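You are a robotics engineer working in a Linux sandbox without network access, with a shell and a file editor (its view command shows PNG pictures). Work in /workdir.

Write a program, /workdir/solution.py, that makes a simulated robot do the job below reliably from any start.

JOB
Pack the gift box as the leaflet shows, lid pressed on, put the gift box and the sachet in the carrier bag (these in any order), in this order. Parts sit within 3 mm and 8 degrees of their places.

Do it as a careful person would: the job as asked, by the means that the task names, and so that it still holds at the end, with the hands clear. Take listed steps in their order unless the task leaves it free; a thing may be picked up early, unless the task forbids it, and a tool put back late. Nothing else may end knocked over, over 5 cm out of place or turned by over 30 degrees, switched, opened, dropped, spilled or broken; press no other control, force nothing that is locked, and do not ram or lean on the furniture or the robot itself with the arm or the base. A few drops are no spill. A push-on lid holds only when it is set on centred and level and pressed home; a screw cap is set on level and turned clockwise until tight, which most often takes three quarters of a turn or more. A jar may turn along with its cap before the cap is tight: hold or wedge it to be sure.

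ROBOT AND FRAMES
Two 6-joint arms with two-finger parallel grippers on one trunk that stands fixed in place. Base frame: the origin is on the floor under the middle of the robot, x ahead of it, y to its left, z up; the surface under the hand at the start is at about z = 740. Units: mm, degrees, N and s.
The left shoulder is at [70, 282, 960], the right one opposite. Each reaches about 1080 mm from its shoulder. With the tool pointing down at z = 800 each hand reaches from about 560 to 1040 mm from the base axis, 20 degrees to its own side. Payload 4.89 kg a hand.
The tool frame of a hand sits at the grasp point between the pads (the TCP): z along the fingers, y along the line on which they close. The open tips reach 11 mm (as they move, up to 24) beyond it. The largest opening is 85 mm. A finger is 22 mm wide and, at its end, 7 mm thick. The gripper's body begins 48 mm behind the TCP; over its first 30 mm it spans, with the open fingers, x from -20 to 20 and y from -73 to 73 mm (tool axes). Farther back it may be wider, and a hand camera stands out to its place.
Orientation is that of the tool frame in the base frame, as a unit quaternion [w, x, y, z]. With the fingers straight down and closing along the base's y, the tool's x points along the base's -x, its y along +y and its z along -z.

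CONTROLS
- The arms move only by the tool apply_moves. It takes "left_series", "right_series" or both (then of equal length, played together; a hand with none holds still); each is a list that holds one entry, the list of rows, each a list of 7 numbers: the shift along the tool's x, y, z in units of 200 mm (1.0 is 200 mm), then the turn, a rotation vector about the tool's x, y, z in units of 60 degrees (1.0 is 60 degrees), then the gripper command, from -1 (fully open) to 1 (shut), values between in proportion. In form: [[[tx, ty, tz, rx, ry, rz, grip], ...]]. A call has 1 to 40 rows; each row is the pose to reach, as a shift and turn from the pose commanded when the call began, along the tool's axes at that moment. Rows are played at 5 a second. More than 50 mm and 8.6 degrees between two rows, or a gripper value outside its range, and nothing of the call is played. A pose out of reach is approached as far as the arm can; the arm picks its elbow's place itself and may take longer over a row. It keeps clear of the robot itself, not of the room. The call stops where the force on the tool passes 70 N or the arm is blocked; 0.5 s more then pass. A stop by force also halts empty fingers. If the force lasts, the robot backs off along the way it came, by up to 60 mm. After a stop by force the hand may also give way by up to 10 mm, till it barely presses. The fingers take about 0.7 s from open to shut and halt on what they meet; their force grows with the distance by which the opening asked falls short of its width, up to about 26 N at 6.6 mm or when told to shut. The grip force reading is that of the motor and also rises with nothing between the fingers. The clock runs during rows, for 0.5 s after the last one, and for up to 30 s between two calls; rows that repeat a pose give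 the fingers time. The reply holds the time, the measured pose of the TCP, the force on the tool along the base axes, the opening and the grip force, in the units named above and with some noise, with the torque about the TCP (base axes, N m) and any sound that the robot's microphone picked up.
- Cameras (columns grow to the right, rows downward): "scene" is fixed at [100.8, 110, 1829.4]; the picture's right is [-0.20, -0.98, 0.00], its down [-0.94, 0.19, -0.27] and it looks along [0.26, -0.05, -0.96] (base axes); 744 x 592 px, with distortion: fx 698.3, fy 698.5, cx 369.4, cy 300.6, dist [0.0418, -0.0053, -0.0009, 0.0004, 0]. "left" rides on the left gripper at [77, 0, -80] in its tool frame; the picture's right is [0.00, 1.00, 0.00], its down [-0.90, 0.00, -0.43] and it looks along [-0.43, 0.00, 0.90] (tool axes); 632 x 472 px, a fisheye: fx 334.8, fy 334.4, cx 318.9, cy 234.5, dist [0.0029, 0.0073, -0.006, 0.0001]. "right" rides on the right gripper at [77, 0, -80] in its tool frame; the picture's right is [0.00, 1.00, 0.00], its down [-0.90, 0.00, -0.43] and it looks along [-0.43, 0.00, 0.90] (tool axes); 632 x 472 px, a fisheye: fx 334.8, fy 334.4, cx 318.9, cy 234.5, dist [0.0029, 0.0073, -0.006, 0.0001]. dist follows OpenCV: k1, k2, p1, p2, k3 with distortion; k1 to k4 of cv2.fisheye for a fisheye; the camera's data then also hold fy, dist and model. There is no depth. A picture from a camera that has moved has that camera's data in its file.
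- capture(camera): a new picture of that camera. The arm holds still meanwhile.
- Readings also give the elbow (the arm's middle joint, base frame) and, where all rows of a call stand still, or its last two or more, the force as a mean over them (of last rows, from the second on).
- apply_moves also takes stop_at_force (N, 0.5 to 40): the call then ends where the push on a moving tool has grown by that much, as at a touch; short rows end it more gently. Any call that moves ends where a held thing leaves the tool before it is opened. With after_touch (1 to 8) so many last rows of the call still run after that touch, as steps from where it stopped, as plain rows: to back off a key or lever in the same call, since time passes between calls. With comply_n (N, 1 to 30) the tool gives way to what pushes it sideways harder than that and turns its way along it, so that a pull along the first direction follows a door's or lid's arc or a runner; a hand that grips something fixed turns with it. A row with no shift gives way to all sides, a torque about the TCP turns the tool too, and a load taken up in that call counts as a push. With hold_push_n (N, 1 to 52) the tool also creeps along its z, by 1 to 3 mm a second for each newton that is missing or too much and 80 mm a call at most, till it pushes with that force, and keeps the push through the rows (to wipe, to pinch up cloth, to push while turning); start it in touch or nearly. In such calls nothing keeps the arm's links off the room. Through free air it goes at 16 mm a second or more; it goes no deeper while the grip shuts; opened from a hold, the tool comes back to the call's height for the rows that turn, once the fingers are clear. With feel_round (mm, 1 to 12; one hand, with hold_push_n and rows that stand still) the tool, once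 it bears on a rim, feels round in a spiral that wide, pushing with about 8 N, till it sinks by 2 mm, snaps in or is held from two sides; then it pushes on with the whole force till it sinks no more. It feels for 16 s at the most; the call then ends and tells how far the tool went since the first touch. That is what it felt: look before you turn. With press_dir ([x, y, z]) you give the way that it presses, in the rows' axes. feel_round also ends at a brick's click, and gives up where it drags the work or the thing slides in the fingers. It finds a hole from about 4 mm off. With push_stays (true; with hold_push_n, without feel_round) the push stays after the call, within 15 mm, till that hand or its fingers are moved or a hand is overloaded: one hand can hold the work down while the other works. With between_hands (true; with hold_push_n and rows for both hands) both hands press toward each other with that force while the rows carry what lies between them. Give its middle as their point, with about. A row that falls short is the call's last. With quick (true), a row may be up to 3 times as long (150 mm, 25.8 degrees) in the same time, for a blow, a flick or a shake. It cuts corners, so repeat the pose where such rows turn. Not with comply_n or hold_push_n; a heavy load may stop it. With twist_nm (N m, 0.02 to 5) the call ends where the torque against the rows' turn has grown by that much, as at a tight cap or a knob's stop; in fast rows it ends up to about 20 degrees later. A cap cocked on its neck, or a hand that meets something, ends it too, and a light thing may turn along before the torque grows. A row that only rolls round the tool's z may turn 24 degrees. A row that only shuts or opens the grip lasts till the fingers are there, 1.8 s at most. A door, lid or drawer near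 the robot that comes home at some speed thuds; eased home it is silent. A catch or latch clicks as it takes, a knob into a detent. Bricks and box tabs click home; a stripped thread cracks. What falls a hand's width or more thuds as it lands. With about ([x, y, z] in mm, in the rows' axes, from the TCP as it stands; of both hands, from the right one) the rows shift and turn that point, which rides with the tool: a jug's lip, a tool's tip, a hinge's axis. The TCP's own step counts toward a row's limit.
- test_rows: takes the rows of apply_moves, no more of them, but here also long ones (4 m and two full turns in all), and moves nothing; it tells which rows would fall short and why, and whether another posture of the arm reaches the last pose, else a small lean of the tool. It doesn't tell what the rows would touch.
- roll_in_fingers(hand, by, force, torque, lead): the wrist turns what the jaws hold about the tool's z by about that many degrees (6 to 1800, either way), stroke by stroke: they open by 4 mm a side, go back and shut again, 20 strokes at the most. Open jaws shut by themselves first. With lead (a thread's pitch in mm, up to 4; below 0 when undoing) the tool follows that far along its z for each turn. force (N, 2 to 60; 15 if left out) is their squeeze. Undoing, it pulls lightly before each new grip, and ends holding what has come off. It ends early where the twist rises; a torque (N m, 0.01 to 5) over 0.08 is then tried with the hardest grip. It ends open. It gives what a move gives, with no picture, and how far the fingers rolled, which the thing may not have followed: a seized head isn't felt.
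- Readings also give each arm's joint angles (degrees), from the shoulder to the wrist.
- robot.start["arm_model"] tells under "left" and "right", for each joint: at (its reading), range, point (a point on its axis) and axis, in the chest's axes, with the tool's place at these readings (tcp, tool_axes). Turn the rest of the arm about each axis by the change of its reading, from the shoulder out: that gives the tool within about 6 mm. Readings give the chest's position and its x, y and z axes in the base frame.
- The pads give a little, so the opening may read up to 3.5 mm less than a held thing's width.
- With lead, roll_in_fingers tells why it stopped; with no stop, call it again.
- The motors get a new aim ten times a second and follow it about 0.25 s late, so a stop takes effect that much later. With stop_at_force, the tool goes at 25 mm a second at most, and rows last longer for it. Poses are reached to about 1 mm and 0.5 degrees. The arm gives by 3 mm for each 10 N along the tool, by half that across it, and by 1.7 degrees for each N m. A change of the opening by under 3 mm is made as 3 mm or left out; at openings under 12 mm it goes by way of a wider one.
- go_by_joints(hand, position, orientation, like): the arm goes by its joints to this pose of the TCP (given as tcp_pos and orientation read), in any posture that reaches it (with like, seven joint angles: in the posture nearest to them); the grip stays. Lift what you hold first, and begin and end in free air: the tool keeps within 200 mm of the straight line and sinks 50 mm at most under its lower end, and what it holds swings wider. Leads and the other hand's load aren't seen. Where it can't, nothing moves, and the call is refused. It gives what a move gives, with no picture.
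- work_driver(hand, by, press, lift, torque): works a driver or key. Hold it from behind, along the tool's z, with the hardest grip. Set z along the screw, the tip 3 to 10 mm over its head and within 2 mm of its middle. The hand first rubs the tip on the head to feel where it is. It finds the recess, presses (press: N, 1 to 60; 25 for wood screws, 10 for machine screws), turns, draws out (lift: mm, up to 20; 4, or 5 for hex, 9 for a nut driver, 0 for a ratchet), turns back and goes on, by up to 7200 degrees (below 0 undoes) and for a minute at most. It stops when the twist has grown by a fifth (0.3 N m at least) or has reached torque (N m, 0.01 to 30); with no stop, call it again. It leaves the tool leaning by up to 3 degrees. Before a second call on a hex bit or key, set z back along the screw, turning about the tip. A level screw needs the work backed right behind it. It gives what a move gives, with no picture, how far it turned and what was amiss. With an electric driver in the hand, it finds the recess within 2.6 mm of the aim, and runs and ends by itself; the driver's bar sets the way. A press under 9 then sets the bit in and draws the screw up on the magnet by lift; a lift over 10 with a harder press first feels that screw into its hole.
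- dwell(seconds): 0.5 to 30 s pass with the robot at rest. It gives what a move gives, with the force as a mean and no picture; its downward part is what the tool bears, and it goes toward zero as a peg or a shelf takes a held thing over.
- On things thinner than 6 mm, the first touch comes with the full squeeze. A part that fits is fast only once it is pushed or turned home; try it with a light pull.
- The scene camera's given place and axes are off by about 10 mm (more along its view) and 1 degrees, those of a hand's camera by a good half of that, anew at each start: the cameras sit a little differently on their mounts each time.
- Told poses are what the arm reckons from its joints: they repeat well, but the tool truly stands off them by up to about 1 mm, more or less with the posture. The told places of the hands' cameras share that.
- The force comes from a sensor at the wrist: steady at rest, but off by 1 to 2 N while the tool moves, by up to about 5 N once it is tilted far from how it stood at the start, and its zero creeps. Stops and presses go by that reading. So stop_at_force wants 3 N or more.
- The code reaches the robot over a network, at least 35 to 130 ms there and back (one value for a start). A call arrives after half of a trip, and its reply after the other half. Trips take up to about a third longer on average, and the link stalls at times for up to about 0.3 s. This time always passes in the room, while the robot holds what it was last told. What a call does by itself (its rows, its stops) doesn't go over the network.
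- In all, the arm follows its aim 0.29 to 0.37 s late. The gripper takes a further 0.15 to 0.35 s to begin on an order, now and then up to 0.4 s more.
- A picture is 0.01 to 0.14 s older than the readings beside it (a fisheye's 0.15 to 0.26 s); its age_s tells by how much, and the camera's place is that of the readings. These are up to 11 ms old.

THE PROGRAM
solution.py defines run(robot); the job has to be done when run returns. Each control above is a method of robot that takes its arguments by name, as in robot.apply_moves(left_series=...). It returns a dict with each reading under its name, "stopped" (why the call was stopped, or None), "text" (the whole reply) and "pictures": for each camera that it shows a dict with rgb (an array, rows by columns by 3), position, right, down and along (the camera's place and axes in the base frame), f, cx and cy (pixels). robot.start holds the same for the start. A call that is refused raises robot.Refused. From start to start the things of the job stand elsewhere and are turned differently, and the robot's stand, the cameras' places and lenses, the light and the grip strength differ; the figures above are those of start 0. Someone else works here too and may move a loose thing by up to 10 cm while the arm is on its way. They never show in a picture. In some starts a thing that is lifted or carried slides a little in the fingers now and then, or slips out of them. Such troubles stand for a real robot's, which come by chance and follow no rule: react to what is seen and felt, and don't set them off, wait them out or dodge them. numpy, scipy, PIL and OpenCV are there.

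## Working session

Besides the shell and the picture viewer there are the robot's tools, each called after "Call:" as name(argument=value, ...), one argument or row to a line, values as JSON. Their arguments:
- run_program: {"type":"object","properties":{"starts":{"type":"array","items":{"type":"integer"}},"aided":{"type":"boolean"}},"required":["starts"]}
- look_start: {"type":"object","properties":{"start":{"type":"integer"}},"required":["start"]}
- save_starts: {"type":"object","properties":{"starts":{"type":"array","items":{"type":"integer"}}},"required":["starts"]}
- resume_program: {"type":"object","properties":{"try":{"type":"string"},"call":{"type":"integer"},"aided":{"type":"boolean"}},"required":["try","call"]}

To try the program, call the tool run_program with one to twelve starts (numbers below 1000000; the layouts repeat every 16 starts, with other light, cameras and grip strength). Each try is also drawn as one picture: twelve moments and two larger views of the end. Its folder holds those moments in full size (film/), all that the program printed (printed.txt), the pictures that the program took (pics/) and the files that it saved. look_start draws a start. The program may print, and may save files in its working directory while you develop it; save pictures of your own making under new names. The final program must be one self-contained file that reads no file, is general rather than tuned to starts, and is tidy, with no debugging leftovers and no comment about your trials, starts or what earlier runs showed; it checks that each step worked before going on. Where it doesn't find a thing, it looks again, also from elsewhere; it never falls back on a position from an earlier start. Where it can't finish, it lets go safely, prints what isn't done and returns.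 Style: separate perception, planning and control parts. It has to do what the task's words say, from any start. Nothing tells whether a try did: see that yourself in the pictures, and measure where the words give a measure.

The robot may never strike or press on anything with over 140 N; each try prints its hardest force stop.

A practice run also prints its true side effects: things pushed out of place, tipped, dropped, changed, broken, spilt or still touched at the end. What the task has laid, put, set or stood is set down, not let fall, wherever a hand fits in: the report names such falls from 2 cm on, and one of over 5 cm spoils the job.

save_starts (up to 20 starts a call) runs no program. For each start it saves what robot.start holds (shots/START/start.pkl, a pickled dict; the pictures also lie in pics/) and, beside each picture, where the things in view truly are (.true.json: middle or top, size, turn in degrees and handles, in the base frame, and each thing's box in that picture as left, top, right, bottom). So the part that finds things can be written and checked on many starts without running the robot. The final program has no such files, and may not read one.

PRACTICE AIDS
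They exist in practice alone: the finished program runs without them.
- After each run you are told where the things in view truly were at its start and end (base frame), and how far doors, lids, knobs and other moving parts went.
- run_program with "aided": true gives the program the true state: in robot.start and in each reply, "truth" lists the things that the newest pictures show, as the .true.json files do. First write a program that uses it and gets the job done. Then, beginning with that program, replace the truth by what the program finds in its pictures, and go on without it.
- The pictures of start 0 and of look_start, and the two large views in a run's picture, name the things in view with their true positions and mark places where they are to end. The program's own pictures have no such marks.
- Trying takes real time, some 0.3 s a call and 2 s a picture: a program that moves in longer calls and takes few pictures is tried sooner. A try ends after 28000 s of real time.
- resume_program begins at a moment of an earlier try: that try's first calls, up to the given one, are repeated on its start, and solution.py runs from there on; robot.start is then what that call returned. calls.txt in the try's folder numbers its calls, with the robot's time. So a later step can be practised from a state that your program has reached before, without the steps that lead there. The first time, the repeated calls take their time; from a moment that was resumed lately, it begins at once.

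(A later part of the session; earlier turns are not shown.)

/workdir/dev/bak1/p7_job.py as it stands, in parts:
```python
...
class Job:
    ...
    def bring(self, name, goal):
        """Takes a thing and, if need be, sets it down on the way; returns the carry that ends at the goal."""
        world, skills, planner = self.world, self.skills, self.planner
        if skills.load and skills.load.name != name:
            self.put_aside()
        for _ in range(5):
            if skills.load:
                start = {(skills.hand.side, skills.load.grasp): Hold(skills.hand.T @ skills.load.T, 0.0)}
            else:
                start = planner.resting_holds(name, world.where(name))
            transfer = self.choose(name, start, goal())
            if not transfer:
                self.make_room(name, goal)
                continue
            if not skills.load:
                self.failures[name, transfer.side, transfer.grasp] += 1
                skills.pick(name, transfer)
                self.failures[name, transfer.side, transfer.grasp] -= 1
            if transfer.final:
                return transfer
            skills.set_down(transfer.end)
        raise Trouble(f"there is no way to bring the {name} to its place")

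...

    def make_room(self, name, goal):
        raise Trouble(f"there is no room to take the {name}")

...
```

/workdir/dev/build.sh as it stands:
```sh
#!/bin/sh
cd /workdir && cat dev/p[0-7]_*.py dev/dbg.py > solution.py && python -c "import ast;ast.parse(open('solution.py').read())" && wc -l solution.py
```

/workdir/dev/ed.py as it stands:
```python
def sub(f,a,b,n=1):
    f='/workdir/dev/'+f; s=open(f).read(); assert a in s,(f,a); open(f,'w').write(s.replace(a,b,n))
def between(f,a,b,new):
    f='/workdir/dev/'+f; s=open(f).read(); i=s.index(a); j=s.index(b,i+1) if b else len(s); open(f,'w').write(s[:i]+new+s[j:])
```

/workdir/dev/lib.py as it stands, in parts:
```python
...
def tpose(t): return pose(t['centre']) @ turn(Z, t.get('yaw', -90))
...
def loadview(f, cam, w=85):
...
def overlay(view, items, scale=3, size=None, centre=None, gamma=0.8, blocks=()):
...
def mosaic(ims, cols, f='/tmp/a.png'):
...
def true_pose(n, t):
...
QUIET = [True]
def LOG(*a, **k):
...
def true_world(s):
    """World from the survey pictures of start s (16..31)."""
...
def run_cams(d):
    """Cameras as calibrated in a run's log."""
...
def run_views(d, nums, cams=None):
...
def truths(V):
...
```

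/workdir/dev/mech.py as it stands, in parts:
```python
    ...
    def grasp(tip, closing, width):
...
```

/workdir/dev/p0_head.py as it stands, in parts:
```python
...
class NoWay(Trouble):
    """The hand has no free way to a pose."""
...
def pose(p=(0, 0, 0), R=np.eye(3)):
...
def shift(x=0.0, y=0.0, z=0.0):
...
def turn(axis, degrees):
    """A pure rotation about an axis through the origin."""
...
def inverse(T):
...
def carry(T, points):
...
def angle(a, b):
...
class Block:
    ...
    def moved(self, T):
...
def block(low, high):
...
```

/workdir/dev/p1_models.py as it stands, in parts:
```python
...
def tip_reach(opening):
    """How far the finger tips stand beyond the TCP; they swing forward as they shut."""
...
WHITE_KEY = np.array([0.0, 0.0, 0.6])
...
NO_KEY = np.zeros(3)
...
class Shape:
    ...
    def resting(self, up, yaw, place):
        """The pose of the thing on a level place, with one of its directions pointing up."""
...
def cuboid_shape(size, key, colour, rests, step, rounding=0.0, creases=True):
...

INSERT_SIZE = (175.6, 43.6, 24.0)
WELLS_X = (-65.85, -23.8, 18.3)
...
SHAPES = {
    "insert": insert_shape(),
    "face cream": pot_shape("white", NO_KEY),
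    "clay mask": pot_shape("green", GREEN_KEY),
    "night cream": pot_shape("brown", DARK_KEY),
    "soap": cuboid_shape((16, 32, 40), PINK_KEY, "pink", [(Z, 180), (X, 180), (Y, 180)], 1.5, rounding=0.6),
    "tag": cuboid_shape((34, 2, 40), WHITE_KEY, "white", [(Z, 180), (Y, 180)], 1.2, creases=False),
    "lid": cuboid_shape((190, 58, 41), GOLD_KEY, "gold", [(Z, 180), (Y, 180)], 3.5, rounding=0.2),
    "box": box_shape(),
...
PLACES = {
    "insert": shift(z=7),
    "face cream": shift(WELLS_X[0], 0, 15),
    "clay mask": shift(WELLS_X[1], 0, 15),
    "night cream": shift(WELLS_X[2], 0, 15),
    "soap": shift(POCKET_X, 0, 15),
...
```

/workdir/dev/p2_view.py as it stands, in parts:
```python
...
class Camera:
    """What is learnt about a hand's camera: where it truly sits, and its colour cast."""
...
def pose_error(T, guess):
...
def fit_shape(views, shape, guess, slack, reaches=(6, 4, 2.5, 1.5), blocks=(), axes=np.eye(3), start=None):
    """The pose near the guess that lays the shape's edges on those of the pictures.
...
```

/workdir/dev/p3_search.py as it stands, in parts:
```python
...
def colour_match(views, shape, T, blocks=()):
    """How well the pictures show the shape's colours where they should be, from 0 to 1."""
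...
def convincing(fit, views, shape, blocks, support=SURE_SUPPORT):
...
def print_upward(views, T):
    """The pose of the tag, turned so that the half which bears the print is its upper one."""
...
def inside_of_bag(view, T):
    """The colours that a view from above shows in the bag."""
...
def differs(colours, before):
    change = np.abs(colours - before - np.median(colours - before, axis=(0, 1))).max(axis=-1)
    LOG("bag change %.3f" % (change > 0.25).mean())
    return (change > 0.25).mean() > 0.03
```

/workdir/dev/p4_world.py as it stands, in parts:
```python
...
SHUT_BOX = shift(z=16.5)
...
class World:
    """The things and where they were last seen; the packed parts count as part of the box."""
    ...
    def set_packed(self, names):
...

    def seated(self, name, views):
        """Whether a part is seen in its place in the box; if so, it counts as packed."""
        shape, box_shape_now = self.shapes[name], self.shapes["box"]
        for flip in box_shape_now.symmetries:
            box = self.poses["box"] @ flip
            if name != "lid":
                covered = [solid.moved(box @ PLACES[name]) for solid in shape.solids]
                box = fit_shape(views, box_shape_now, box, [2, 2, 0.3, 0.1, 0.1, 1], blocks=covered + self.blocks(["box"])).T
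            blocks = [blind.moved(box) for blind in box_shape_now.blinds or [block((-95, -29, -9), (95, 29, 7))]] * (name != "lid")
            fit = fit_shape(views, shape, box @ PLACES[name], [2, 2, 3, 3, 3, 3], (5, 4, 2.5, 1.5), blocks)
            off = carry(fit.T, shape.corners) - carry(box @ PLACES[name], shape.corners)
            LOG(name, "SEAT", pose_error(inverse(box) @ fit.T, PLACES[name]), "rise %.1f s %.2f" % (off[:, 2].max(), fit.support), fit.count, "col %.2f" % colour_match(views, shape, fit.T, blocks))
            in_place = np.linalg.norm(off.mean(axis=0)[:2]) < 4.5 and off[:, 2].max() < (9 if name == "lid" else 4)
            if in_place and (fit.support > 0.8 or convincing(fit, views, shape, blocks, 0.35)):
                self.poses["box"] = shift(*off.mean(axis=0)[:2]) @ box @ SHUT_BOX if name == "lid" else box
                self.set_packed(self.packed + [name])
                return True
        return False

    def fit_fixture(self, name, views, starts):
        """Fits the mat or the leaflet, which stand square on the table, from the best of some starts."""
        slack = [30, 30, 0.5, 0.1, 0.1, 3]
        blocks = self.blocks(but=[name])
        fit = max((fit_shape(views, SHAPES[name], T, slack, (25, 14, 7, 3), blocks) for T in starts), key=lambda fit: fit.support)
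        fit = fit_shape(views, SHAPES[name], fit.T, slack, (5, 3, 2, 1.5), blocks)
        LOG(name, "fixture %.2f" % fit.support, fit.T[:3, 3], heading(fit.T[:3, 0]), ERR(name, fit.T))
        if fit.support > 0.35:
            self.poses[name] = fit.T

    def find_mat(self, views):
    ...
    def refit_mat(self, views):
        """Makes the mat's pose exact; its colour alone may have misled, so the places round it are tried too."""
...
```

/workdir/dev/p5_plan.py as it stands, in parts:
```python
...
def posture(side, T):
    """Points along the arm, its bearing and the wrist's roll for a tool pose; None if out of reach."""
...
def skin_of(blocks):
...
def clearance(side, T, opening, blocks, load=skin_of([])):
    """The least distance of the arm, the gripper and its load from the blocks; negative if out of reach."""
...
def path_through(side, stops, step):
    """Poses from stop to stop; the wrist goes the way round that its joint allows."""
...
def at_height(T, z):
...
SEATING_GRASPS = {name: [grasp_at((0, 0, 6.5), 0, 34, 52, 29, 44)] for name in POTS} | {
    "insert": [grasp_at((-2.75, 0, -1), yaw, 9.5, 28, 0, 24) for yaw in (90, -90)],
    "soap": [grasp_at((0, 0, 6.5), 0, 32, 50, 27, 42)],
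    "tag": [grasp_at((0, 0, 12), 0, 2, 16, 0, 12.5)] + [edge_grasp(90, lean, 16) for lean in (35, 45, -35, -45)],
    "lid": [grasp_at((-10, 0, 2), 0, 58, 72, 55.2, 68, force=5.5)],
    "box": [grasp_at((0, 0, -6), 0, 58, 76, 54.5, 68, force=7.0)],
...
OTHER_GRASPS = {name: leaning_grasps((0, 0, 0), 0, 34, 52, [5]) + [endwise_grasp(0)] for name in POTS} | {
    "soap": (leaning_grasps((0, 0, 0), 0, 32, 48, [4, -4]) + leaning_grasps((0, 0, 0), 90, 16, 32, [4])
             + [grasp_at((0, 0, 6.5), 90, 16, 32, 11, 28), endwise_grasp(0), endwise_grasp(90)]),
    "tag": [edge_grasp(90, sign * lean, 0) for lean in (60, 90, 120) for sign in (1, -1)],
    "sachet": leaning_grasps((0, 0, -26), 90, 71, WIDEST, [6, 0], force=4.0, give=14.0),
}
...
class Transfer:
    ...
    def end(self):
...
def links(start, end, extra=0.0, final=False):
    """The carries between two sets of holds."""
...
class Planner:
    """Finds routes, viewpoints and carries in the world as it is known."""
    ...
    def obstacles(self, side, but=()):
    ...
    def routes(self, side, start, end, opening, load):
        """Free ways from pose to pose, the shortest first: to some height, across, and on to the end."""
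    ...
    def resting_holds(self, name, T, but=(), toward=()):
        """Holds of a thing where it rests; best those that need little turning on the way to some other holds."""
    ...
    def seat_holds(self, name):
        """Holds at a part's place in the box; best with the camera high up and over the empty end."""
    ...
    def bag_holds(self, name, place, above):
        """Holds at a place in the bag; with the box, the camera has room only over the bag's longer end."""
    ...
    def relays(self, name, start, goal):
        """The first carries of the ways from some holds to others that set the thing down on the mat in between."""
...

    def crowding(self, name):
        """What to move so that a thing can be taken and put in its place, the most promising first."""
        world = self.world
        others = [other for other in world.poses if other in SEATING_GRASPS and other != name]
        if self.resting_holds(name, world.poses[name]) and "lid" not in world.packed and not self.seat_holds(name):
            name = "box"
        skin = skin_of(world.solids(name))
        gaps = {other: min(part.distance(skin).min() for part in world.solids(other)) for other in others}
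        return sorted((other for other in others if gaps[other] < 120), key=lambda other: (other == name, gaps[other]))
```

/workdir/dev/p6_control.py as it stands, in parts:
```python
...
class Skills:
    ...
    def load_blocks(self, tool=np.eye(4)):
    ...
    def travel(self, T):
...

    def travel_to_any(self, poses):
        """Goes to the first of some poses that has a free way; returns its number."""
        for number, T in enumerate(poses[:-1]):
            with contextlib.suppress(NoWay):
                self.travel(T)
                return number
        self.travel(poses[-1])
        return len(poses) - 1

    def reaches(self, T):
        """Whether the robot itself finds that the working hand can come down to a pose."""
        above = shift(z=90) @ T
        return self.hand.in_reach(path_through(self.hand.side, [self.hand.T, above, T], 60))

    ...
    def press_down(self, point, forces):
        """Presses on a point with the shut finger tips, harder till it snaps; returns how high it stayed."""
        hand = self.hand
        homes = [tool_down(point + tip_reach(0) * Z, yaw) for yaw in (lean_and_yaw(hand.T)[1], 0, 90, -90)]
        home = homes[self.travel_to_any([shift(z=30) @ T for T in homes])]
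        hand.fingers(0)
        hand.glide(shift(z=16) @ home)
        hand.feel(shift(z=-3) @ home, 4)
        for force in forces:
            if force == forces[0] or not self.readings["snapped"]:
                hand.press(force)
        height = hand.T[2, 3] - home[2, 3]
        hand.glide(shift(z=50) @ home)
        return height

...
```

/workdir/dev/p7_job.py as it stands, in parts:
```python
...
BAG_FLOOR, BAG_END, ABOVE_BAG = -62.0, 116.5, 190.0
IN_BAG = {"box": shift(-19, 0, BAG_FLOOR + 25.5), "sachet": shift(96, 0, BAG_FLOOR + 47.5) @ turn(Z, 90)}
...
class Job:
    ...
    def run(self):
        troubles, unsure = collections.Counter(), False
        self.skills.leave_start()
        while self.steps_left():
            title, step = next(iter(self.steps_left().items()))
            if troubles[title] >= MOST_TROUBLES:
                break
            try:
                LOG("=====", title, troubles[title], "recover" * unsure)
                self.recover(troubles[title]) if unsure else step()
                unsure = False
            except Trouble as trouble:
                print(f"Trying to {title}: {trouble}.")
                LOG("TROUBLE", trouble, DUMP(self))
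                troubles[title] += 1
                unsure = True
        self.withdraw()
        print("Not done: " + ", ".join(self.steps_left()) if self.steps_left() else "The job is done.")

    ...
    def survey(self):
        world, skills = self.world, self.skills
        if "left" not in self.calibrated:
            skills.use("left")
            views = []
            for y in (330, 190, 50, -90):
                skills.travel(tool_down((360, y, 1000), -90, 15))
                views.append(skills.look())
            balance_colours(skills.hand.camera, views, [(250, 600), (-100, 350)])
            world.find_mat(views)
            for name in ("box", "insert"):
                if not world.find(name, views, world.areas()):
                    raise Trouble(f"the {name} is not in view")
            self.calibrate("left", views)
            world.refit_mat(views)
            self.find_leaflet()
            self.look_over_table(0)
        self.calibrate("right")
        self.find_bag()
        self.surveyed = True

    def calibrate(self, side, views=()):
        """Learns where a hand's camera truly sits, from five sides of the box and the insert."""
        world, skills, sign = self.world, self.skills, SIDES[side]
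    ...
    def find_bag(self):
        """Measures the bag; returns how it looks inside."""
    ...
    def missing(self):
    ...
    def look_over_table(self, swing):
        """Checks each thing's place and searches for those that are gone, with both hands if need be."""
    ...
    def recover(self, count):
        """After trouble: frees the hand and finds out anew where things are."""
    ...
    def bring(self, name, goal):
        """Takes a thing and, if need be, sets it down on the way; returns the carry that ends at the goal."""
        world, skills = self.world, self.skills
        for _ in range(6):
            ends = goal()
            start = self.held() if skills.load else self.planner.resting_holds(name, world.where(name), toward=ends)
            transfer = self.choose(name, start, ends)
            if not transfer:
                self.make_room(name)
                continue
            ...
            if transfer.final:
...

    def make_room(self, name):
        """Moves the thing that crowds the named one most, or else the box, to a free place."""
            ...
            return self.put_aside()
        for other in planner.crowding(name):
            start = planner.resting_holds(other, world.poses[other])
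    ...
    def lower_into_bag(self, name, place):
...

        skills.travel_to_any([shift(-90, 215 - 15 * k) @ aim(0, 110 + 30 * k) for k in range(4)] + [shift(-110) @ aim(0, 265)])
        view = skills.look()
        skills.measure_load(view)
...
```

```bash
cd /workdir && python3 - <<'EOF'
exec(open('/workdir/dev/ed.py').read())
between('p5_plan.py', "    def crowding(self", None, '''    def crowding(self, name, goal):
        """The things without which there would be more holds for a thing or at its goal, and at last the box."""
        poses = self.world.poses

        def choices():
            return len(self.resting_holds(name, poses[name])) + len(goal())

        gains, now = {}, choices()
        for other in [other for other in poses if other in SEATING_GRASPS and other not in (name, "box")]:
            T = poses.pop(other)
            gains[other] = choices() - now
            poses[other] = T
        helpful = sorted((other for other in gains if gains[other] > 0), key=gains.get, reverse=True)
        return helpful + ["box"] * (name != "box" and "box" in poses)
''')
sub('p7_job.py', "self.make_room(name)", "self.make_room(name, goal)")
sub('p7_job.py', "def make_room(self, name):", "def make_room(self, name, goal):")
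sub('p7_job.py', "planner.crowding(name)", "planner.crowding(name, goal)")
sub('p7_job.py', """        self.find_bag()
        self.surveyed = True
""", """        self.find_bag()
        self.surveyed = True
        if self.missing():
            self.look_over_table(25)
""")
sub('p7_job.py', """                self.recover(troubles[title]) if unsure else step()
""", """                if unsure:
                    self.recover(troubles[title])
                else:
                    step()
""")
between('p4_world.py', "    def seated(self", "    def fit_fixture(", '''    def fit_in_box(self, name, views, box):
        """Fits the box, which may have been nudged, and a part near its place in it; also gives what hides the part."""
        shape, place, blocks = self.shapes[name], box @ PLACES[name], []
        if name != "lid":
            covered = [solid.moved(place) for solid in shape.solids] + self.blocks(but=["box"])
            box = fit_shape(views, self.shapes["box"], box, [2, 2, 0.3, 0.1, 0.1, 1], blocks=covered).T
            blocks = [blind.moved(box) for blind in self.shapes["box"].blinds or [block((-95, -29, -9), (95, 29, 7))]]
        return box, fit_shape(views, shape, box @ PLACES[name], [2, 2, 3, 3, 3, 3], (5, 4, 2.5, 1.5), blocks), blocks

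    def seated(self, name, views):
        """Whether a part is seen in its place in the box; if so, it counts as packed."""
        shape = self.shapes[name]
        box, fit, blocks = max((self.fit_in_box(name, views, self.poses["box"] @ flip) for flip in self.shapes["box"].symmetries),
                               key=lambda found: found[1].support)
        off = carry(fit.T, shape.corners) - carry(box @ PLACES[name], shape.corners)
        aside, rise = off.mean(axis=0)[:2], off[:, 2].max()
        LOG(name, "SEAT", pose_error(inverse(box) @ fit.T, PLACES[name]), "rise %.1f s %.2f" % (rise, fit.support), fit.count, "col %.2f" % colour_match(views, shape, fit.T, blocks))
        if np.linalg.norm(aside) > 4.5 or rise > (9 if name == "lid" else 4):
            return False
        if fit.support < 0.8 and not convincing(fit, views, shape, blocks, 0.35):
            return False
        self.poses["box"] = shift(*aside) @ box @ SHUT_BOX if name == "lid" else box
        self.set_packed(self.packed + [name])
        return True

''')
EOF
cat > dev/t_plan.py <<'EOF'
exec(open('/workdir/dev/lib.py').read())
def desc(t):
    a,b=t.start@t.grasp.T,t.end@t.grasp.T
    return '%s%s(c%.1f%s)'%(t.side[0].upper(),'' if t.final else '>%d,%d,T%d'%(*t.end[:2,3],angle(t.end[:3,2],Z)),t.cost,'' if max(angle(a[:3,2],-Z),angle(b[:3,2],-Z))<25 else ' lean %d/%d'%(angle(a[:3,2],-Z),angle(b[:3,2],-Z)))
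def plan(w, pl, n):
    seq=[]
    for k in range(4):
        goal = pl.seat_holds(n) if n in PLACES else pl.bag_holds(n, IN_BAG[n], ABOVE_BAG)
        start = pl.resting_holds(n,w.poses[n],toward=goal)
        T = sorted(links(start, goal, final=True) or pl.relays(n,start,goal), key=lambda t:t.cost)
        if not T: seq.append('NONE(start %d goal %d)'%(len(start),len(goal))); break
        seq.append(desc(T[0])); w.poses[n]=T[0].end
        if T[0].final: break
    return seq
def advance(w, n):
    if n=='insert': w.poses['box']=w.poses[n]@inverse(PLACES[n])
    if n in PLACES: w.set_packed(w.packed+[n])
    if n=='lid': w.poses['box']=w.poses['box']@SHUT_BOX
    w.poses.pop(n)
def world_of(s):
    w=true_world(s); B=w.poses['bag']; w.poses['bag']=B@turn(Z,180) if B[1,0]<0 else B
    return w, Planner(w)
if __name__=='__main__':
  for s in eval(sys.argv[1]):
    w,pl=world_of(s); t0=time.time(); o=[]
    for n in list(PLACES)+['box','sachet']:
        o.append(n[:3]+' '+' '.join(plan(w,pl,n))); advance(w,n)
    print(s%16,'%.0fs'%(time.time()-t0),'|'.join(o),flush=True)
EOF
cat > /tmp/t1.py <<'EOF'
exec(open('/workdir/dev/lib.py').read())
for g in SEATING_GRASPS['tag'][1:]+OTHER_GRASPS['tag']:
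    print(g.T[:3,2], carry(g.T, [[11,0,tip_reach(34)],[-11,0,tip_reach(34)]]).ravel())
QUIET[0]=False
# mat
d='runs/015_start11'
nums=[int(f[-7:-4]) for f in sorted(glob.glob(d+'/v*.pkl'))]
V=run_views(d,nums[:4]); tr=truths(V); print(tr['mat']['centre'])
w=World(); w.find_mat(V); print(w.poses['mat'][:3,3]); t0=time.time(); w.refit_mat(V); print(time.time()-t0)
# print side
for d in ('runs/018_start3','runs/018_start12'):
    fs = sorted(glob.glob(d+'/v*.pkl'))
    for k in (2,3,4):
        v=loadview(fs[k],Camera(margin=2)); t=truths([v])['tag']
        Ts=[fit_shape([v],SHAPES['tag'],SHAPES['tag'].resting(Y,yaw,(*t['centre'][:2],746)),[10,10,6,1,1,5],(20,12,6,3,2)) for yaw in (0,90)]
        T=max(Ts,key=lambda f:f.support); print(T.support, T.T[:3,2]); print(print_upward([v],T.T)[:3,2])
EOF
python3 /tmp/t1.py; grep -h -B3 "lid lifted" runs/01[45]_start*/log.txt | grep " w " | sed 's/.* w //' | tr '\n' ';'
```

```text
[-0.   -0.57 -0.82] [-0.   -3.   16.    0.   15.02  3.38]
[-0.   -0.71 -0.71] [-0.   -3.   16.    0.   12.56  0.44]
[ 0.    0.57 -0.82] [ -0.   -15.02   3.38   0.     3.    16.  ]
[ 0.    0.71 -0.71] [ -0.   -12.56   0.44   0.     3.    16.  ]
[-0.   -0.87 -0.5 ] [ -0.    -3.    -0.     0.     8.   -19.05]
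[ 0.    0.87 -0.5 ] [ -0.    -8.   -19.05   0.     3.     0.  ]
[-0. -1. -0.] [ -0.  -3.  11.   0.  -3. -11.]
[0. 1. 0.] [  0.   3. -11.  -0.   3.  11.]
[-0.   -0.87  0.5 ] [ 0.    8.   19.05 -0.   -3.   -0.  ]
[0.   0.87 0.5 ] [ 0.    3.    0.   -0.   -8.   19.05]
[366.0, 58.0, 751.0]
[366.33  58.46 743.  ]
mat fixture 0.58 [366.19  58.81 742.89] -90.05123850606564 [366.2  58.8 742.9]
0.7953908443450928
0.9582215946174073 [-0.01 -1.   -0.  ]
print lead -0.028 upright -0.00
[0.01 1.   0.  ]
0.9028137282947111 [-0.   -1.   -0.02]
print lead -0.037 upright -0.02
[0.   1.   0.02]
0.92511704276691 [-0.01 -1.   -0.03]
print lead -0.057 upright -0.03
[0.01 1.   0.03]
0.9659006931887235 [-0. -1.  0.]
print lead -0.030 upright 0.00
[ 0.  1. -0.]
0.9566093088131538 [-0.   -1.   -0.01]
print lead -0.038 upright -0.01
[0.   1.   0.01]
0.9515769475033401 [ 0.   -1.   -0.02]
print lead -0.053 upright -0.02
[-0.    1.    0.02]
57.5 6.7  ;57.5 6.2  ;57.1 12.1  ;57.1 12.5  ;57.5 8.7  ;57.5 8.1  ;57.5 8.2  ;57.5 9.0  ;57.3 8.3  ;57.3 8.2  ;57.2 14.1  ;57.2 14.0  ;57.6 6.0  ;57.6 5.6  ;57.7 7.3  ;57.7 7.8  ;57.6 6.0  ;57.6 5.1  ;57.3 13.2  ;57.3 13.1  ;57.3 9.3  ;57.3 9.2  ;57.2 11.5  ;57.2 10.8  ;
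```

```bash
cd /workdir && python3 dev/t_plan.py "range(16,32)"
```

```text
0 20s ins L(c0.2)|fac L(c0.3)|cla L(c0.4)|nig L(c0.5)|soa R(c0.1)|tag R(c0.7)|lid L(c0.3)|box R(c0.9)|sac L>365,2,T99(c8.0) L>365,2,T0(c3.4 lean 54/44) R(c0.2)
1 21s ins R(c0.2)|fac L(c-0.1)|cla L(c-0.1)|nig L(c-0.1)|soa L(c0.3)|tag R(c0.6)|lid R(c0.3)|box R(c0.8)|sac L>396,-44,T99(c8.0) L>396,-44,T0(c3.4 lean 54/44) R(c0.2)
2 4s ins L(c0.2)|fac L(c0.4)|cla R(c-0.1)|nig R(c0.3)|soa L(c0.4)|tag R(c0.7)|lid R(c0.4)|box R(c0.9)|sac R(c0.7)
3 4s ins R(c0.2)|fac R(c-0.2)|cla R(c-0.1)|nig R(c-0.2)|soa R(c-0.1)|tag R(c0.6)|lid R(c0.4)|box R(c0.8)|sac R(c0.7)
4 17s ins R(c0.2)|fac L>377,192,T0(c0.3 lean 15/30) L(c-0.1)|cla L(c-0.1)|nig L(c-0.1)|soa L(c-0.1)|tag R(c0.6)|lid L(c0.4)|box R(c0.8)|sac R(c0.8)
5 30s ins L(c0.2)|fac L>307,50,T0(c1.0 lean 29/30) R(c-0.3)|cla R(c-0.2)|nig L>307,50,T0(c0.7 lean 30/30) R(c-0.3)|soa L(c0.3)|tag R(c0.6)|lid R(c0.3)|box R(c1.0)|sac R(c1.0)
6 15s ins L(c0.2)|fac L>448,-10,T0(c0.3 lean 15/30) R(c-0.1)|cla R(c-0.1)|nig R(c-0.2)|soa R(c0.7)|tag R(c0.6)|lid R(c0.3)|box R(c0.9)|sac L(c1.7)
7 16s ins R(c0.2)|fac R(c0.3)|cla L>437,5,T0(c0.4 lean 17/30) R(c-0.1)|nig L(c0.5)|soa R(c0.2)|tag R(c0.5)|lid L(c0.3)|box R(c0.8)|sac L(c2.0)
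8 25s ins L(c0.2)|fac L(c-0.0)|cla L>369,269,T0(c0.3 lean 15/30) L(c-0.0)|nig L(c0.2)|soa L>444,299,T0(c0.2) L(c0.4)|tag L(c0.7)|lid R(c0.3)|box R(c1.0)|sac R(c0.6)
9 23s ins L(c0.7)|fac L(c-0.4)|cla L(c-0.4)|nig L(c-0.4)|soa L>419,3,T89(c13.7 lean 45/44) R>374,-57,T0(c3.9 lean 30/59) L(c0.1)|tag R(c0.4)|lid L(c0.6)|box R(c0.8)|sac R(c1.8)
10 27s ins R(c0.2)|fac L(c-0.1)|cla L>389,251,T89(c7.8) L>539,161,T0(c2.5 lean 44/45) L(c-0.1)|nig L(c0.1)|soa L(c0.0)|tag R(c0.6)|lid R(c0.3)|box R(c0.9)|sac L(c1.9)
11 39s ins R(c0.2)|fac L(c0.5)|cla L>351,-77,T0(c0.5 lean 19/30) R(c-0.1)|nig L>351,-77,T89(c6.6) L>351,-77,T0(c2.6 lean 44/44) R(c-0.1)|soa R(c-0.1)|tag R(c0.5)|lid L(c0.4)|box R(c0.8)|sac R(c0.6)
12 3s ins R(c0.1)|fac L(c0.7)|cla R(c-0.2)|nig R(c-0.1)|soa R(c0.8)|tag R(c0.5)|lid L(c0.3)|box R(c0.8)|sac R(c1.0)
13 15s ins R(c0.2)|fac R(c0.2)|cla R(c0.0)|nig L>326,193,T0(c0.8 lean 29/30) R(c-0.1)|soa L(c0.5)|tag R(c0.6)|lid L(c0.3)|box R(c0.8)|sac R(c0.9)
14 16s ins R(c0.1)|fac R(c-0.0)|cla R(c-0.2)|nig R(c-0.1)|soa R>484,0,T0(c4.1 lean 44/45) R(c-0.0)|tag R(c0.6)|lid L(c0.3)|box R(c0.8)|sac L(c0.8)
15 14s ins L(c0.2)|fac R(c0.0)|cla L(c0.4)|nig L>376,368,T0(c0.7 lean 14/29) L(c0.3)|soa L(c0.4)|tag L(c0.7)|lid R(c0.3)|box R(c1.0)|sac R(c1.1)
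```

```bash
cd /workdir && cat > /tmp/t1.py <<'EOF'
exec(open('/workdir/dev/lib.py').read())
QUIET[0]=False
d='runs/015_start11'
nums=[int(f[-7:-4]) for f in sorted(glob.glob(d+'/v*.pkl'))]
V=run_views(d,nums[:4]); w=World(); w.poses['mat']=pose((366-108,58,743))@turn(Z,-90); w.refit_mat(V)
for d,n in (('runs/015_start2',347),('runs/015_start4',340)):
    D=pickle.load(open(f'{d}/w{n}.pkl','rb')); w=World(); w.poses=D['poses']; w.set_packed(D['packed']); w.side_wall=D['side_wall']; pl=Planner(w)
    print([l[:230] for l in open(d+'/log.txt') if l.startswith('no way')])
    load=[s.moved(D['load'][1]) for s in w.shapes['box'].solids]
    aim=lambda z: shift(z=z)@w.poses['bag']@shift(0,0,BAG_FLOOR+25.5)@SEATING_GRASPS['shut box'][0].T
    if aim(0)[1,0]<0: aim0=aim; aim=lambda z: aim0(z)@turn(Z,180)
    for T in [shift(-90,215-15*k)@aim(110+30*k) for k in range(4)]+[shift(-110)@aim(265)]:
        bl=pl.obstacles('right')
        r=list(itertools.islice(pl.routes('right',D['T'],T,D['opening'],load),2))
        print(T[:3,3], 'clear %.0f'%clearance('right',T,58,bl,skin_of(load)), posture('right',D['T']).roll.round(), posture('right',T).roll.round(), len(r), r and [A[:3,3] for A in r[0]])
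    print([round(float(clearance('right',A,58,bl,skin_of(load)))) for A in path_through('right',[at_height(D['T'],950),at_height(T,1030)],60)])
# bag differences
for d in ('runs/015_start12','runs/015_start4','runs/015_start2'):
    lines=open(d+'/log.txt').read().split('\n'); cams=run_cams(d); ins=[]
    for i,l in enumerate(lines):
        if l.startswith('bag refit 3'):
            ns=[int(x.split()[0][1:]) for x in lines[:i] if 'capture' in x][-3:]
            V=run_views(d,ns,cams); w=World(); tr=truths(V); T=true_pose('bag',tr['bag']); T[2,3]=802.5
            T=fit_shape(V,SHAPES['bag'],T,[5,5,1,1,1,3]).T
            ins.append(inside_of_bag(V[-1],T))
    print(d,len(ins)); [differs(a,b) for a,b in zip(ins,ins[1:])]
EOF
python3 /tmp/t1.py; grep -h "^tag refit" runs/015_start*/log.txt | awk '{print $3,$4,$5,$6,$7,$8,$9}' | sort | head -30 | tr '\n' ';'
```

```text
mat fixture 0.60 [366.19  58.81 742.89] -90.0511521202206 [366.2  58.8 742.9]
['no way from [611.3 -44.7 819.4] (array([-0.01, -0.32,  0.  ]), 84.7323396792977) to [ 420.14 -340.46 1054.58] (array([-0.01,  0.  ,  0.  ]), -89.78070425145025)\n']
1 [np.float64(0.42), np.float64(0.41)] 124 col 0.61 moved;1 [np.float64(0.45), np.float64(0.45)] 124 col 0.36 moved;1 [np.float64(0.75), np.float64(0.69)] 124 col 0.87 moved;1 [np.float64(0.79), np.float64(0.65)] 124 col 0.93 moved;1 [np.float64(0.79), np.float64(0.71)] 124 col 0.90 moved;1 [np.float64(0.79), np.float64(0.75)] 124 col 0.91 moved;1 [np.float64(0.81), np.float64(0.77)] 124 col 0.79 moved;1 [np.float64(0.82), np.float64(0.75)] 124 col 0.91 moved;1 [np.float64(0.82), np.float64(0.76)] 124 col 0.90 moved;1 [np.float64(0.84), np.float64(0.74)] 124 col 0.98 moved;12 [np.float64(0.74), np.float64(0.72)] 1310 col 0.97 moved;12 [np.float64(0.95), np.float64(0.91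)] 1293 col 0.99 moved;12 [np.float64(0.96), np.float64(0.92)] 999 col 1.00 moved;2 [np.float64(0.79), np.float64(0.74)] 248 col 0.95 moved;2 [np.float64(0.79), np.float64(0.78)] 248 col 0.88 moved;2 [np.float64(0.85), np.float64(0.79)] 248 col 0.89 moved;2 [np.float64(0.85), np.float64(0.82)] 248 col 0.94 moved;2 [np.float64(0.86), np.float64(0.83)] 248 col 0.92 moved;2 [np.float64(0.86), np.float64(0.86)] 248 col 0.93 moved;2 [np.float64(0.87), np.float64(0.86)] 248 col 0.93 moved;2 [np.float64(0.87), np.float64(0.87)] 248 col 0.83 moved;3 [np.float64(0.78), np.float64(0.73)] 372 col 0.95 moved;3 [np.float64(0.8), np.float64(0.78)] 372 col 0.95 moved;3 [np.float64(0.82), np.float64(0.8)] 372 col 0.89 moved;3 [np.float64(0.85), np.float64(0.81)] 372 col 0.91 moved;3 [np.float64(0.88), np.float64(0.82)] 372 col 0.94 moved;3 [np.float64(0.88), np.float64(0.88)] 372 col 0.94 moved;3 [np.float64(0.89), np.float64(0.89)] 372 col 0.85 moved;3 [np.float64(0.89), np.float64(0.89)] 372 col 0.94 moved;5 [np.float64(0.72), np.float64(0.68)] 620 col 0.97 moved;Traceback (most recent call last):
  File "/tmp/t1.py", line 15, in <module>
    print(T[:3,3], 'clear %.0f'%clearance('right',T,58,bl,skin_of(load)), posture('right',D['T']).roll.round(), posture('right',T).roll.round(), len(r), r and [A[:3,3] for A in r[0]])
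                                                                          ^^^^^^^^^^^^^^^^^^^^^^^^^^^^^^^^^^
AttributeError: 'float' object has no attribute 'round'
```

```bash
cd /workdir && sed -i "s/posture('right',D\['T'\]).roll.round(), posture('right',T).roll.round()/round(posture('right',D['T']).roll), round(posture('right',T).roll)/" /tmp/t1.py && python3 /tmp/t1.py | cut -c1-250
```

```text
mat fixture 0.60 [366.19  58.81 742.89] -90.0511521202206 [366.2  58.8 742.9]
['no way from [611.3 -44.7 819.4] (array([-0.01, -0.32,  0.  ]), 84.7323396792977) to [ 420.14 -340.46 1054.58] (array([-0.01,  0.  ,  0.  ]), -89.78070425145025)\n']
[ 440.07 -106.58  899.13] clear 1 -62 114 2 [array([611.3, -44.7, 819.4]), array([611.3, -44.7, 819.4]), array([ 440.07, -106.58,  899.13]), array([ 440.07, -106.58,  899.13])]
[ 440.07 -121.58  929.13] clear 15 -62 112 2 [array([611.3, -44.7, 819.4]), array([611.3, -44.7, 894.4]), array([ 440.07, -121.58,  929.13]), array([ 440.07, -121.58,  929.13])]
[ 440.07 -136.58  959.13] clear 35 -62 110 2 [array([611.3, -44.7, 819.4]), array([611.3, -44.7, 864.4]), array([ 440.07, -136.58,  959.13]), array([ 440.07, -136.58,  959.13])]
[ 440.07 -151.58  989.13] clear 20 -62 108 2 [array([611.3, -44.7, 819.4]), array([611.3, -44.7, 819.4]), array([ 440.07, -151.58,  989.13]), array([ 440.07, -151.58,  989.13])]
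[ 420.07 -321.58 1054.13] clear 32 -62 84 0 []
[32, 32, 32, 32, 33, 34, 36, 37, 40, 43, 47, 51, 55, 60, 59, 61, 58, 38, 15, 13, 12, 5, -6, -4, -6, -6, -4, -1, 1, 2, 4, 5, 8, 11, 11]
['no way from [544.5 -49.6 818.7] (array([ 0.32,  0.32, -0.  ]), 90.0) to [ 372.88 -391.75 1053.26] (array([-0.16, -0.  ,  0.  ]), -89.84767048238096)\n']
[ 392.83 -157.6   899.09] clear 1 -65 110 2 [array([544.5, -49.6, 818.7]), array([544.5, -49.6, 968.7]), array([ 392.83, -157.6 ,  968.7 ]), array([ 392.83, -157.6 ,  899.09])]
[ 392.83 -172.6   929.09] clear 16 -65 108 2 [array([544.5, -49.6, 818.7]), array([544.5, -49.6, 968.7]), array([ 392.83, -172.6 ,  968.7 ]), array([ 392.83, -172.6 ,  929.09])]
[ 392.83 -187.6   959.09] clear 35 -65 105 2 [array([544.5, -49.6, 818.7]), array([544.5, -49.6, 838.7]), array([ 392.83, -187.6 ,  959.09]), array([ 392.83, -187.6 ,  959.09])]
[ 392.83 -202.6   989.09] clear 20 -65 103 2 [array([544.5, -49.6, 818.7]), array([544.5, -49.6, 818.7]), array([ 392.83, -202.6 ,  989.09]), array([ 392.83, -202.6 ,  989.09])]
[ 372.83 -372.6  1054.09] clear 33 -65 73 1 [array([544.5, -49.6, 818.7]), array([544.5, -49.6, 968.7]), array([ 372.83, -372.6 , 1054.09]), array([ 372.83, -372.6 , 1054.09])]
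[39, 39, 39, 40, 41, 42, 43, 45, 47, 50, 53, 56, 60, 64, 69, 74, 76, 68, 57, 41, 26, 26, 16, 0, -4, -6, -6, -4, -2, 0, 2, 4, 5, 7, 10, 11, 12]
runs/015_start12 4
bag change 0.036
bag change 0.586
bag change 0.279
runs/015_start4 4
bag change 0.240
bag change 0.418
bag change 0.123
runs/015_start2 4
bag change 0.005
bag change 0.440
bag change 0.164
```

```bash
cd /workdir && python3 - <<'EOF'
exec(open('/workdir/dev/ed.py').read())
sub('p3_search.py', "return (change > 0.25).mean() > 0.03", "return (change > 0.25).mean() > 0.05")
sub('p7_job.py', """        skills.travel_to_any([shift(-90, 215 - 15 * k) @ aim(0, 110 + 30 * k) for k in range(4)] + [shift(-110) @ aim(0, 265)])
""", """        skills.travel_to_any([shift(-90, 240 - 20 * k) @ aim(0, 110 + 30 * k) for k in range(5)] + [shift(-110) @ aim(0, 265)], 12)
""")
between('p6_control.py', "    def travel_to_any(", "    def reaches(", '''    def travel_to_any(self, poses, room):
        """Goes to the first of some poses that has so much room and a free way; returns it."""
        hand = self.hand
        blocks, skin = self.planner.obstacles(hand.side), skin_of(self.load_blocks())
        for T in poses:
            if clearance(hand.side, T, hand.opening, blocks, skin) > room:
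                with contextlib.suppress(NoWay):
                    self.travel(T)
                    return T
        raise NoWay(f"there is no free way for the {hand.side} hand")

''')
sub('p6_control.py', "home = homes[self.travel_to_any([shift(z=30) @ T for T in homes])]", "home = shift(z=-30) @ self.travel_to_any([shift(z=30) @ T for T in homes], 5)")
EOF
cat > /tmp/t1.py <<'EOF'
exec(open('/workdir/dev/lib.py').read())
ims=[]; S=[]
for d in sorted(glob.glob('runs/015_start*')+glob.glob('runs/014_start*')):
    lines=open(d+'/log.txt').read().split('\n'); cams=run_cams(d)
    for i,l in enumerate(lines):
        if l.startswith('tag refit 1 '):
            n=[int(x.split()[0][1:]) for x in lines[:i] if 'capture' in x][-1]
            v=run_views(d,[n],cams)[0]; tr=truths(run_views(d,[int(f[-7:-4]) for f in sorted(glob.glob(d+'/v*.pkl'))[:4]],cams)+[v])
            S.append((d,n,tr))
            w=World(); w.poses['mat']=true_pose('mat',tr['mat']); w.poses['mat']=pose(w.poses['mat'][:3,3])@turn(Z,-90); w.poses['tag']=tpose(tr['tag'])
            f=fit_shape([v],SHAPES['tag'],w.poses['tag'],[4,4,2,8,8,5],blocks=w.blocks(['tag']))
            print(d,n,'%.2f'%f.support,f.count,'col %.2f'%colour_match([v],SHAPES['tag'],f.T,w.blocks(['tag'])), pose_error(f.T,w.poses['tag']))
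            ims.append(overlay(v,[(SHAPES['tag'],f.T)],3,(280,280),blocks=w.blocks(['tag'])))
pickle.dump(S,open('/tmp/tagviews.pkl','wb'))
mosaic(ims[:15],5)
EOF
python3 /tmp/t1.py
```

```text
runs/014_start0 230 0.95 70 col 0.98 [-1.96  0.98  1.08  0.3   1.59 -0.06]
runs/014_start10 311 0.94 74 col 1.01 [-1.32  1.43  0.94 -0.28  1.97 -1.01]
runs/014_start5 313 0.95 70 col 1.00 [-1.61 -0.36  0.91 -0.19  1.33  0.18]
runs/014_start9 310 0.95 70 col 0.98 [-0.45  0.77  0.93  0.07  1.76 -0.58]
runs/015_start1 228 0.45 68 col 0.54 [-0.75 -0.23  0.16  0.02 -1.   -0.16]
runs/015_start1 254 0.94 70 col 1.01 [-2.47  0.61  0.91  0.23  0.91 -0.35]
runs/015_start11 367 0.93 71 col 1.01 [-2.03  0.51  1.54  0.23  2.69  0.21]
runs/015_start12 224 0.46 68 col 0.91 [-0.42  0.97  0.21 -0.95 -0.56  0.13]
runs/015_start12 251 0.94 70 col 1.00 [-0.78  0.32  1.35  0.22  2.21 -0.62]
runs/015_start2 230 0.94 70 col 1.01 [-2.89 -0.43  0.88 -0.07  1.26 -0.05]
runs/015_start4 251 0.95 70 col 0.98 [-1.19  0.19  1.04  0.22  1.27  0.17]
runs/015_start6 486 0.95 71 col 1.01 [-1.82 -1.22  0.83  0.28  1.2   0.29]
runs/015_start7 257 0.95 70 col 0.80 [-0.91  0.38  1.04  0.09  1.48 -0.05]
runs/015_start8 308 0.94 70 col 1.01 [-1.31 -0.28  1.13 -0.15  2.39 -0.01]
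```

View /tmp/a.png

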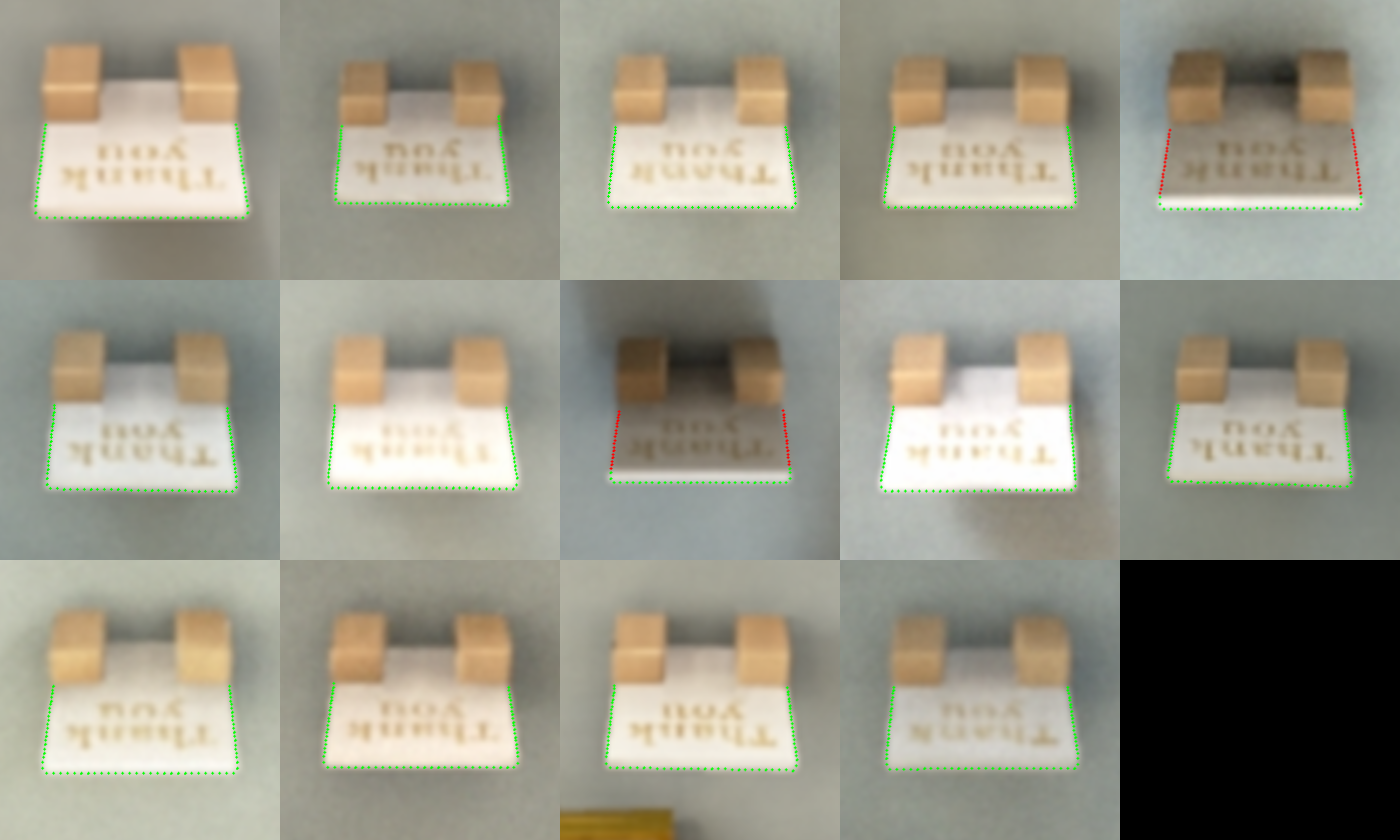

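```bash
cd /workdir && python3 - <<'EOF'
exec(open('/workdir/dev/ed.py').read())
sub('p1_models.py', '''    "tag": cuboid_shape((34, 2, 40), WHITE_KEY, "white", [(Z, 180), (Y, 180)], 1.2, creases=False),
''', '''    "tag": tag_shape(),
''')
sub('p1_models.py', '''INSERT_SIZE = (175.6''', '''def tag_shape():
    """A white card; in shadow its face may be darker than what lies beside it."""
    shape = cuboid_shape((34, 2, 40), WHITE_KEY, "white", [(Z, 180), (Y, 180)], 1.2, creases=False)
    shape.edges[np.abs(shape.edges[:, 5]) > 0.9, 15:18] = NO_KEY
    return shape


INSERT_SIZE = (175.6''')
EOF
python3 /tmp/t1.py | cut -c1-60; cat dev/xbuild.sh; sh dev/build.sh
```

```text
runs/014_start0 230 0.95 70 col 0.98 [-1.96  0.98  1.08  0.3
runs/014_start10 311 0.94 74 col 1.01 [-1.32  1.43  0.94 -0.
runs/014_start5 313 0.95 70 col 1.00 [-1.61 -0.36  0.91 -0.1
runs/014_start9 310 0.95 70 col 0.98 [-0.45  0.77  0.93  0.0
runs/015_start1 228 0.94 70 col 0.53 [ 0.1  -0.12  0.86  0.1
runs/015_start1 254 0.94 70 col 1.01 [-2.47  0.61  0.91  0.2
runs/015_start11 367 0.93 72 col 1.01 [-2.08  0.5   1.56  0.
runs/015_start12 224 0.95 71 col 0.90 [ 0.23  1.34  0.61  0.
runs/015_start12 251 0.94 70 col 1.00 [-0.78  0.32  1.35  0.
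runs/015_start2 230 0.94 70 col 1.01 [-2.89 -0.43  0.88 -0.0
runs/015_start4 251 0.95 70 col 0.98 [-1.19  0.18  1.04  0.2
runs/015_start6 486 0.95 71 col 1.01 [-1.82 -1.22  0.83  0.2
runs/015_start7 257 0.95 70 col 0.80 [-0.91  0.38  1.04  0.0
runs/015_start8 308 0.94 70 col 1.01 [-1.31 -0.28  1.13 -0.1
#!/bin/sh
cd /workdir && cat dev/p[0-7]_*.py dev/x_$1.py dev/dbg.py > solution.py && python -c "import ast;ast.parse(open('solution.py').read())"
2211 solution.py
```

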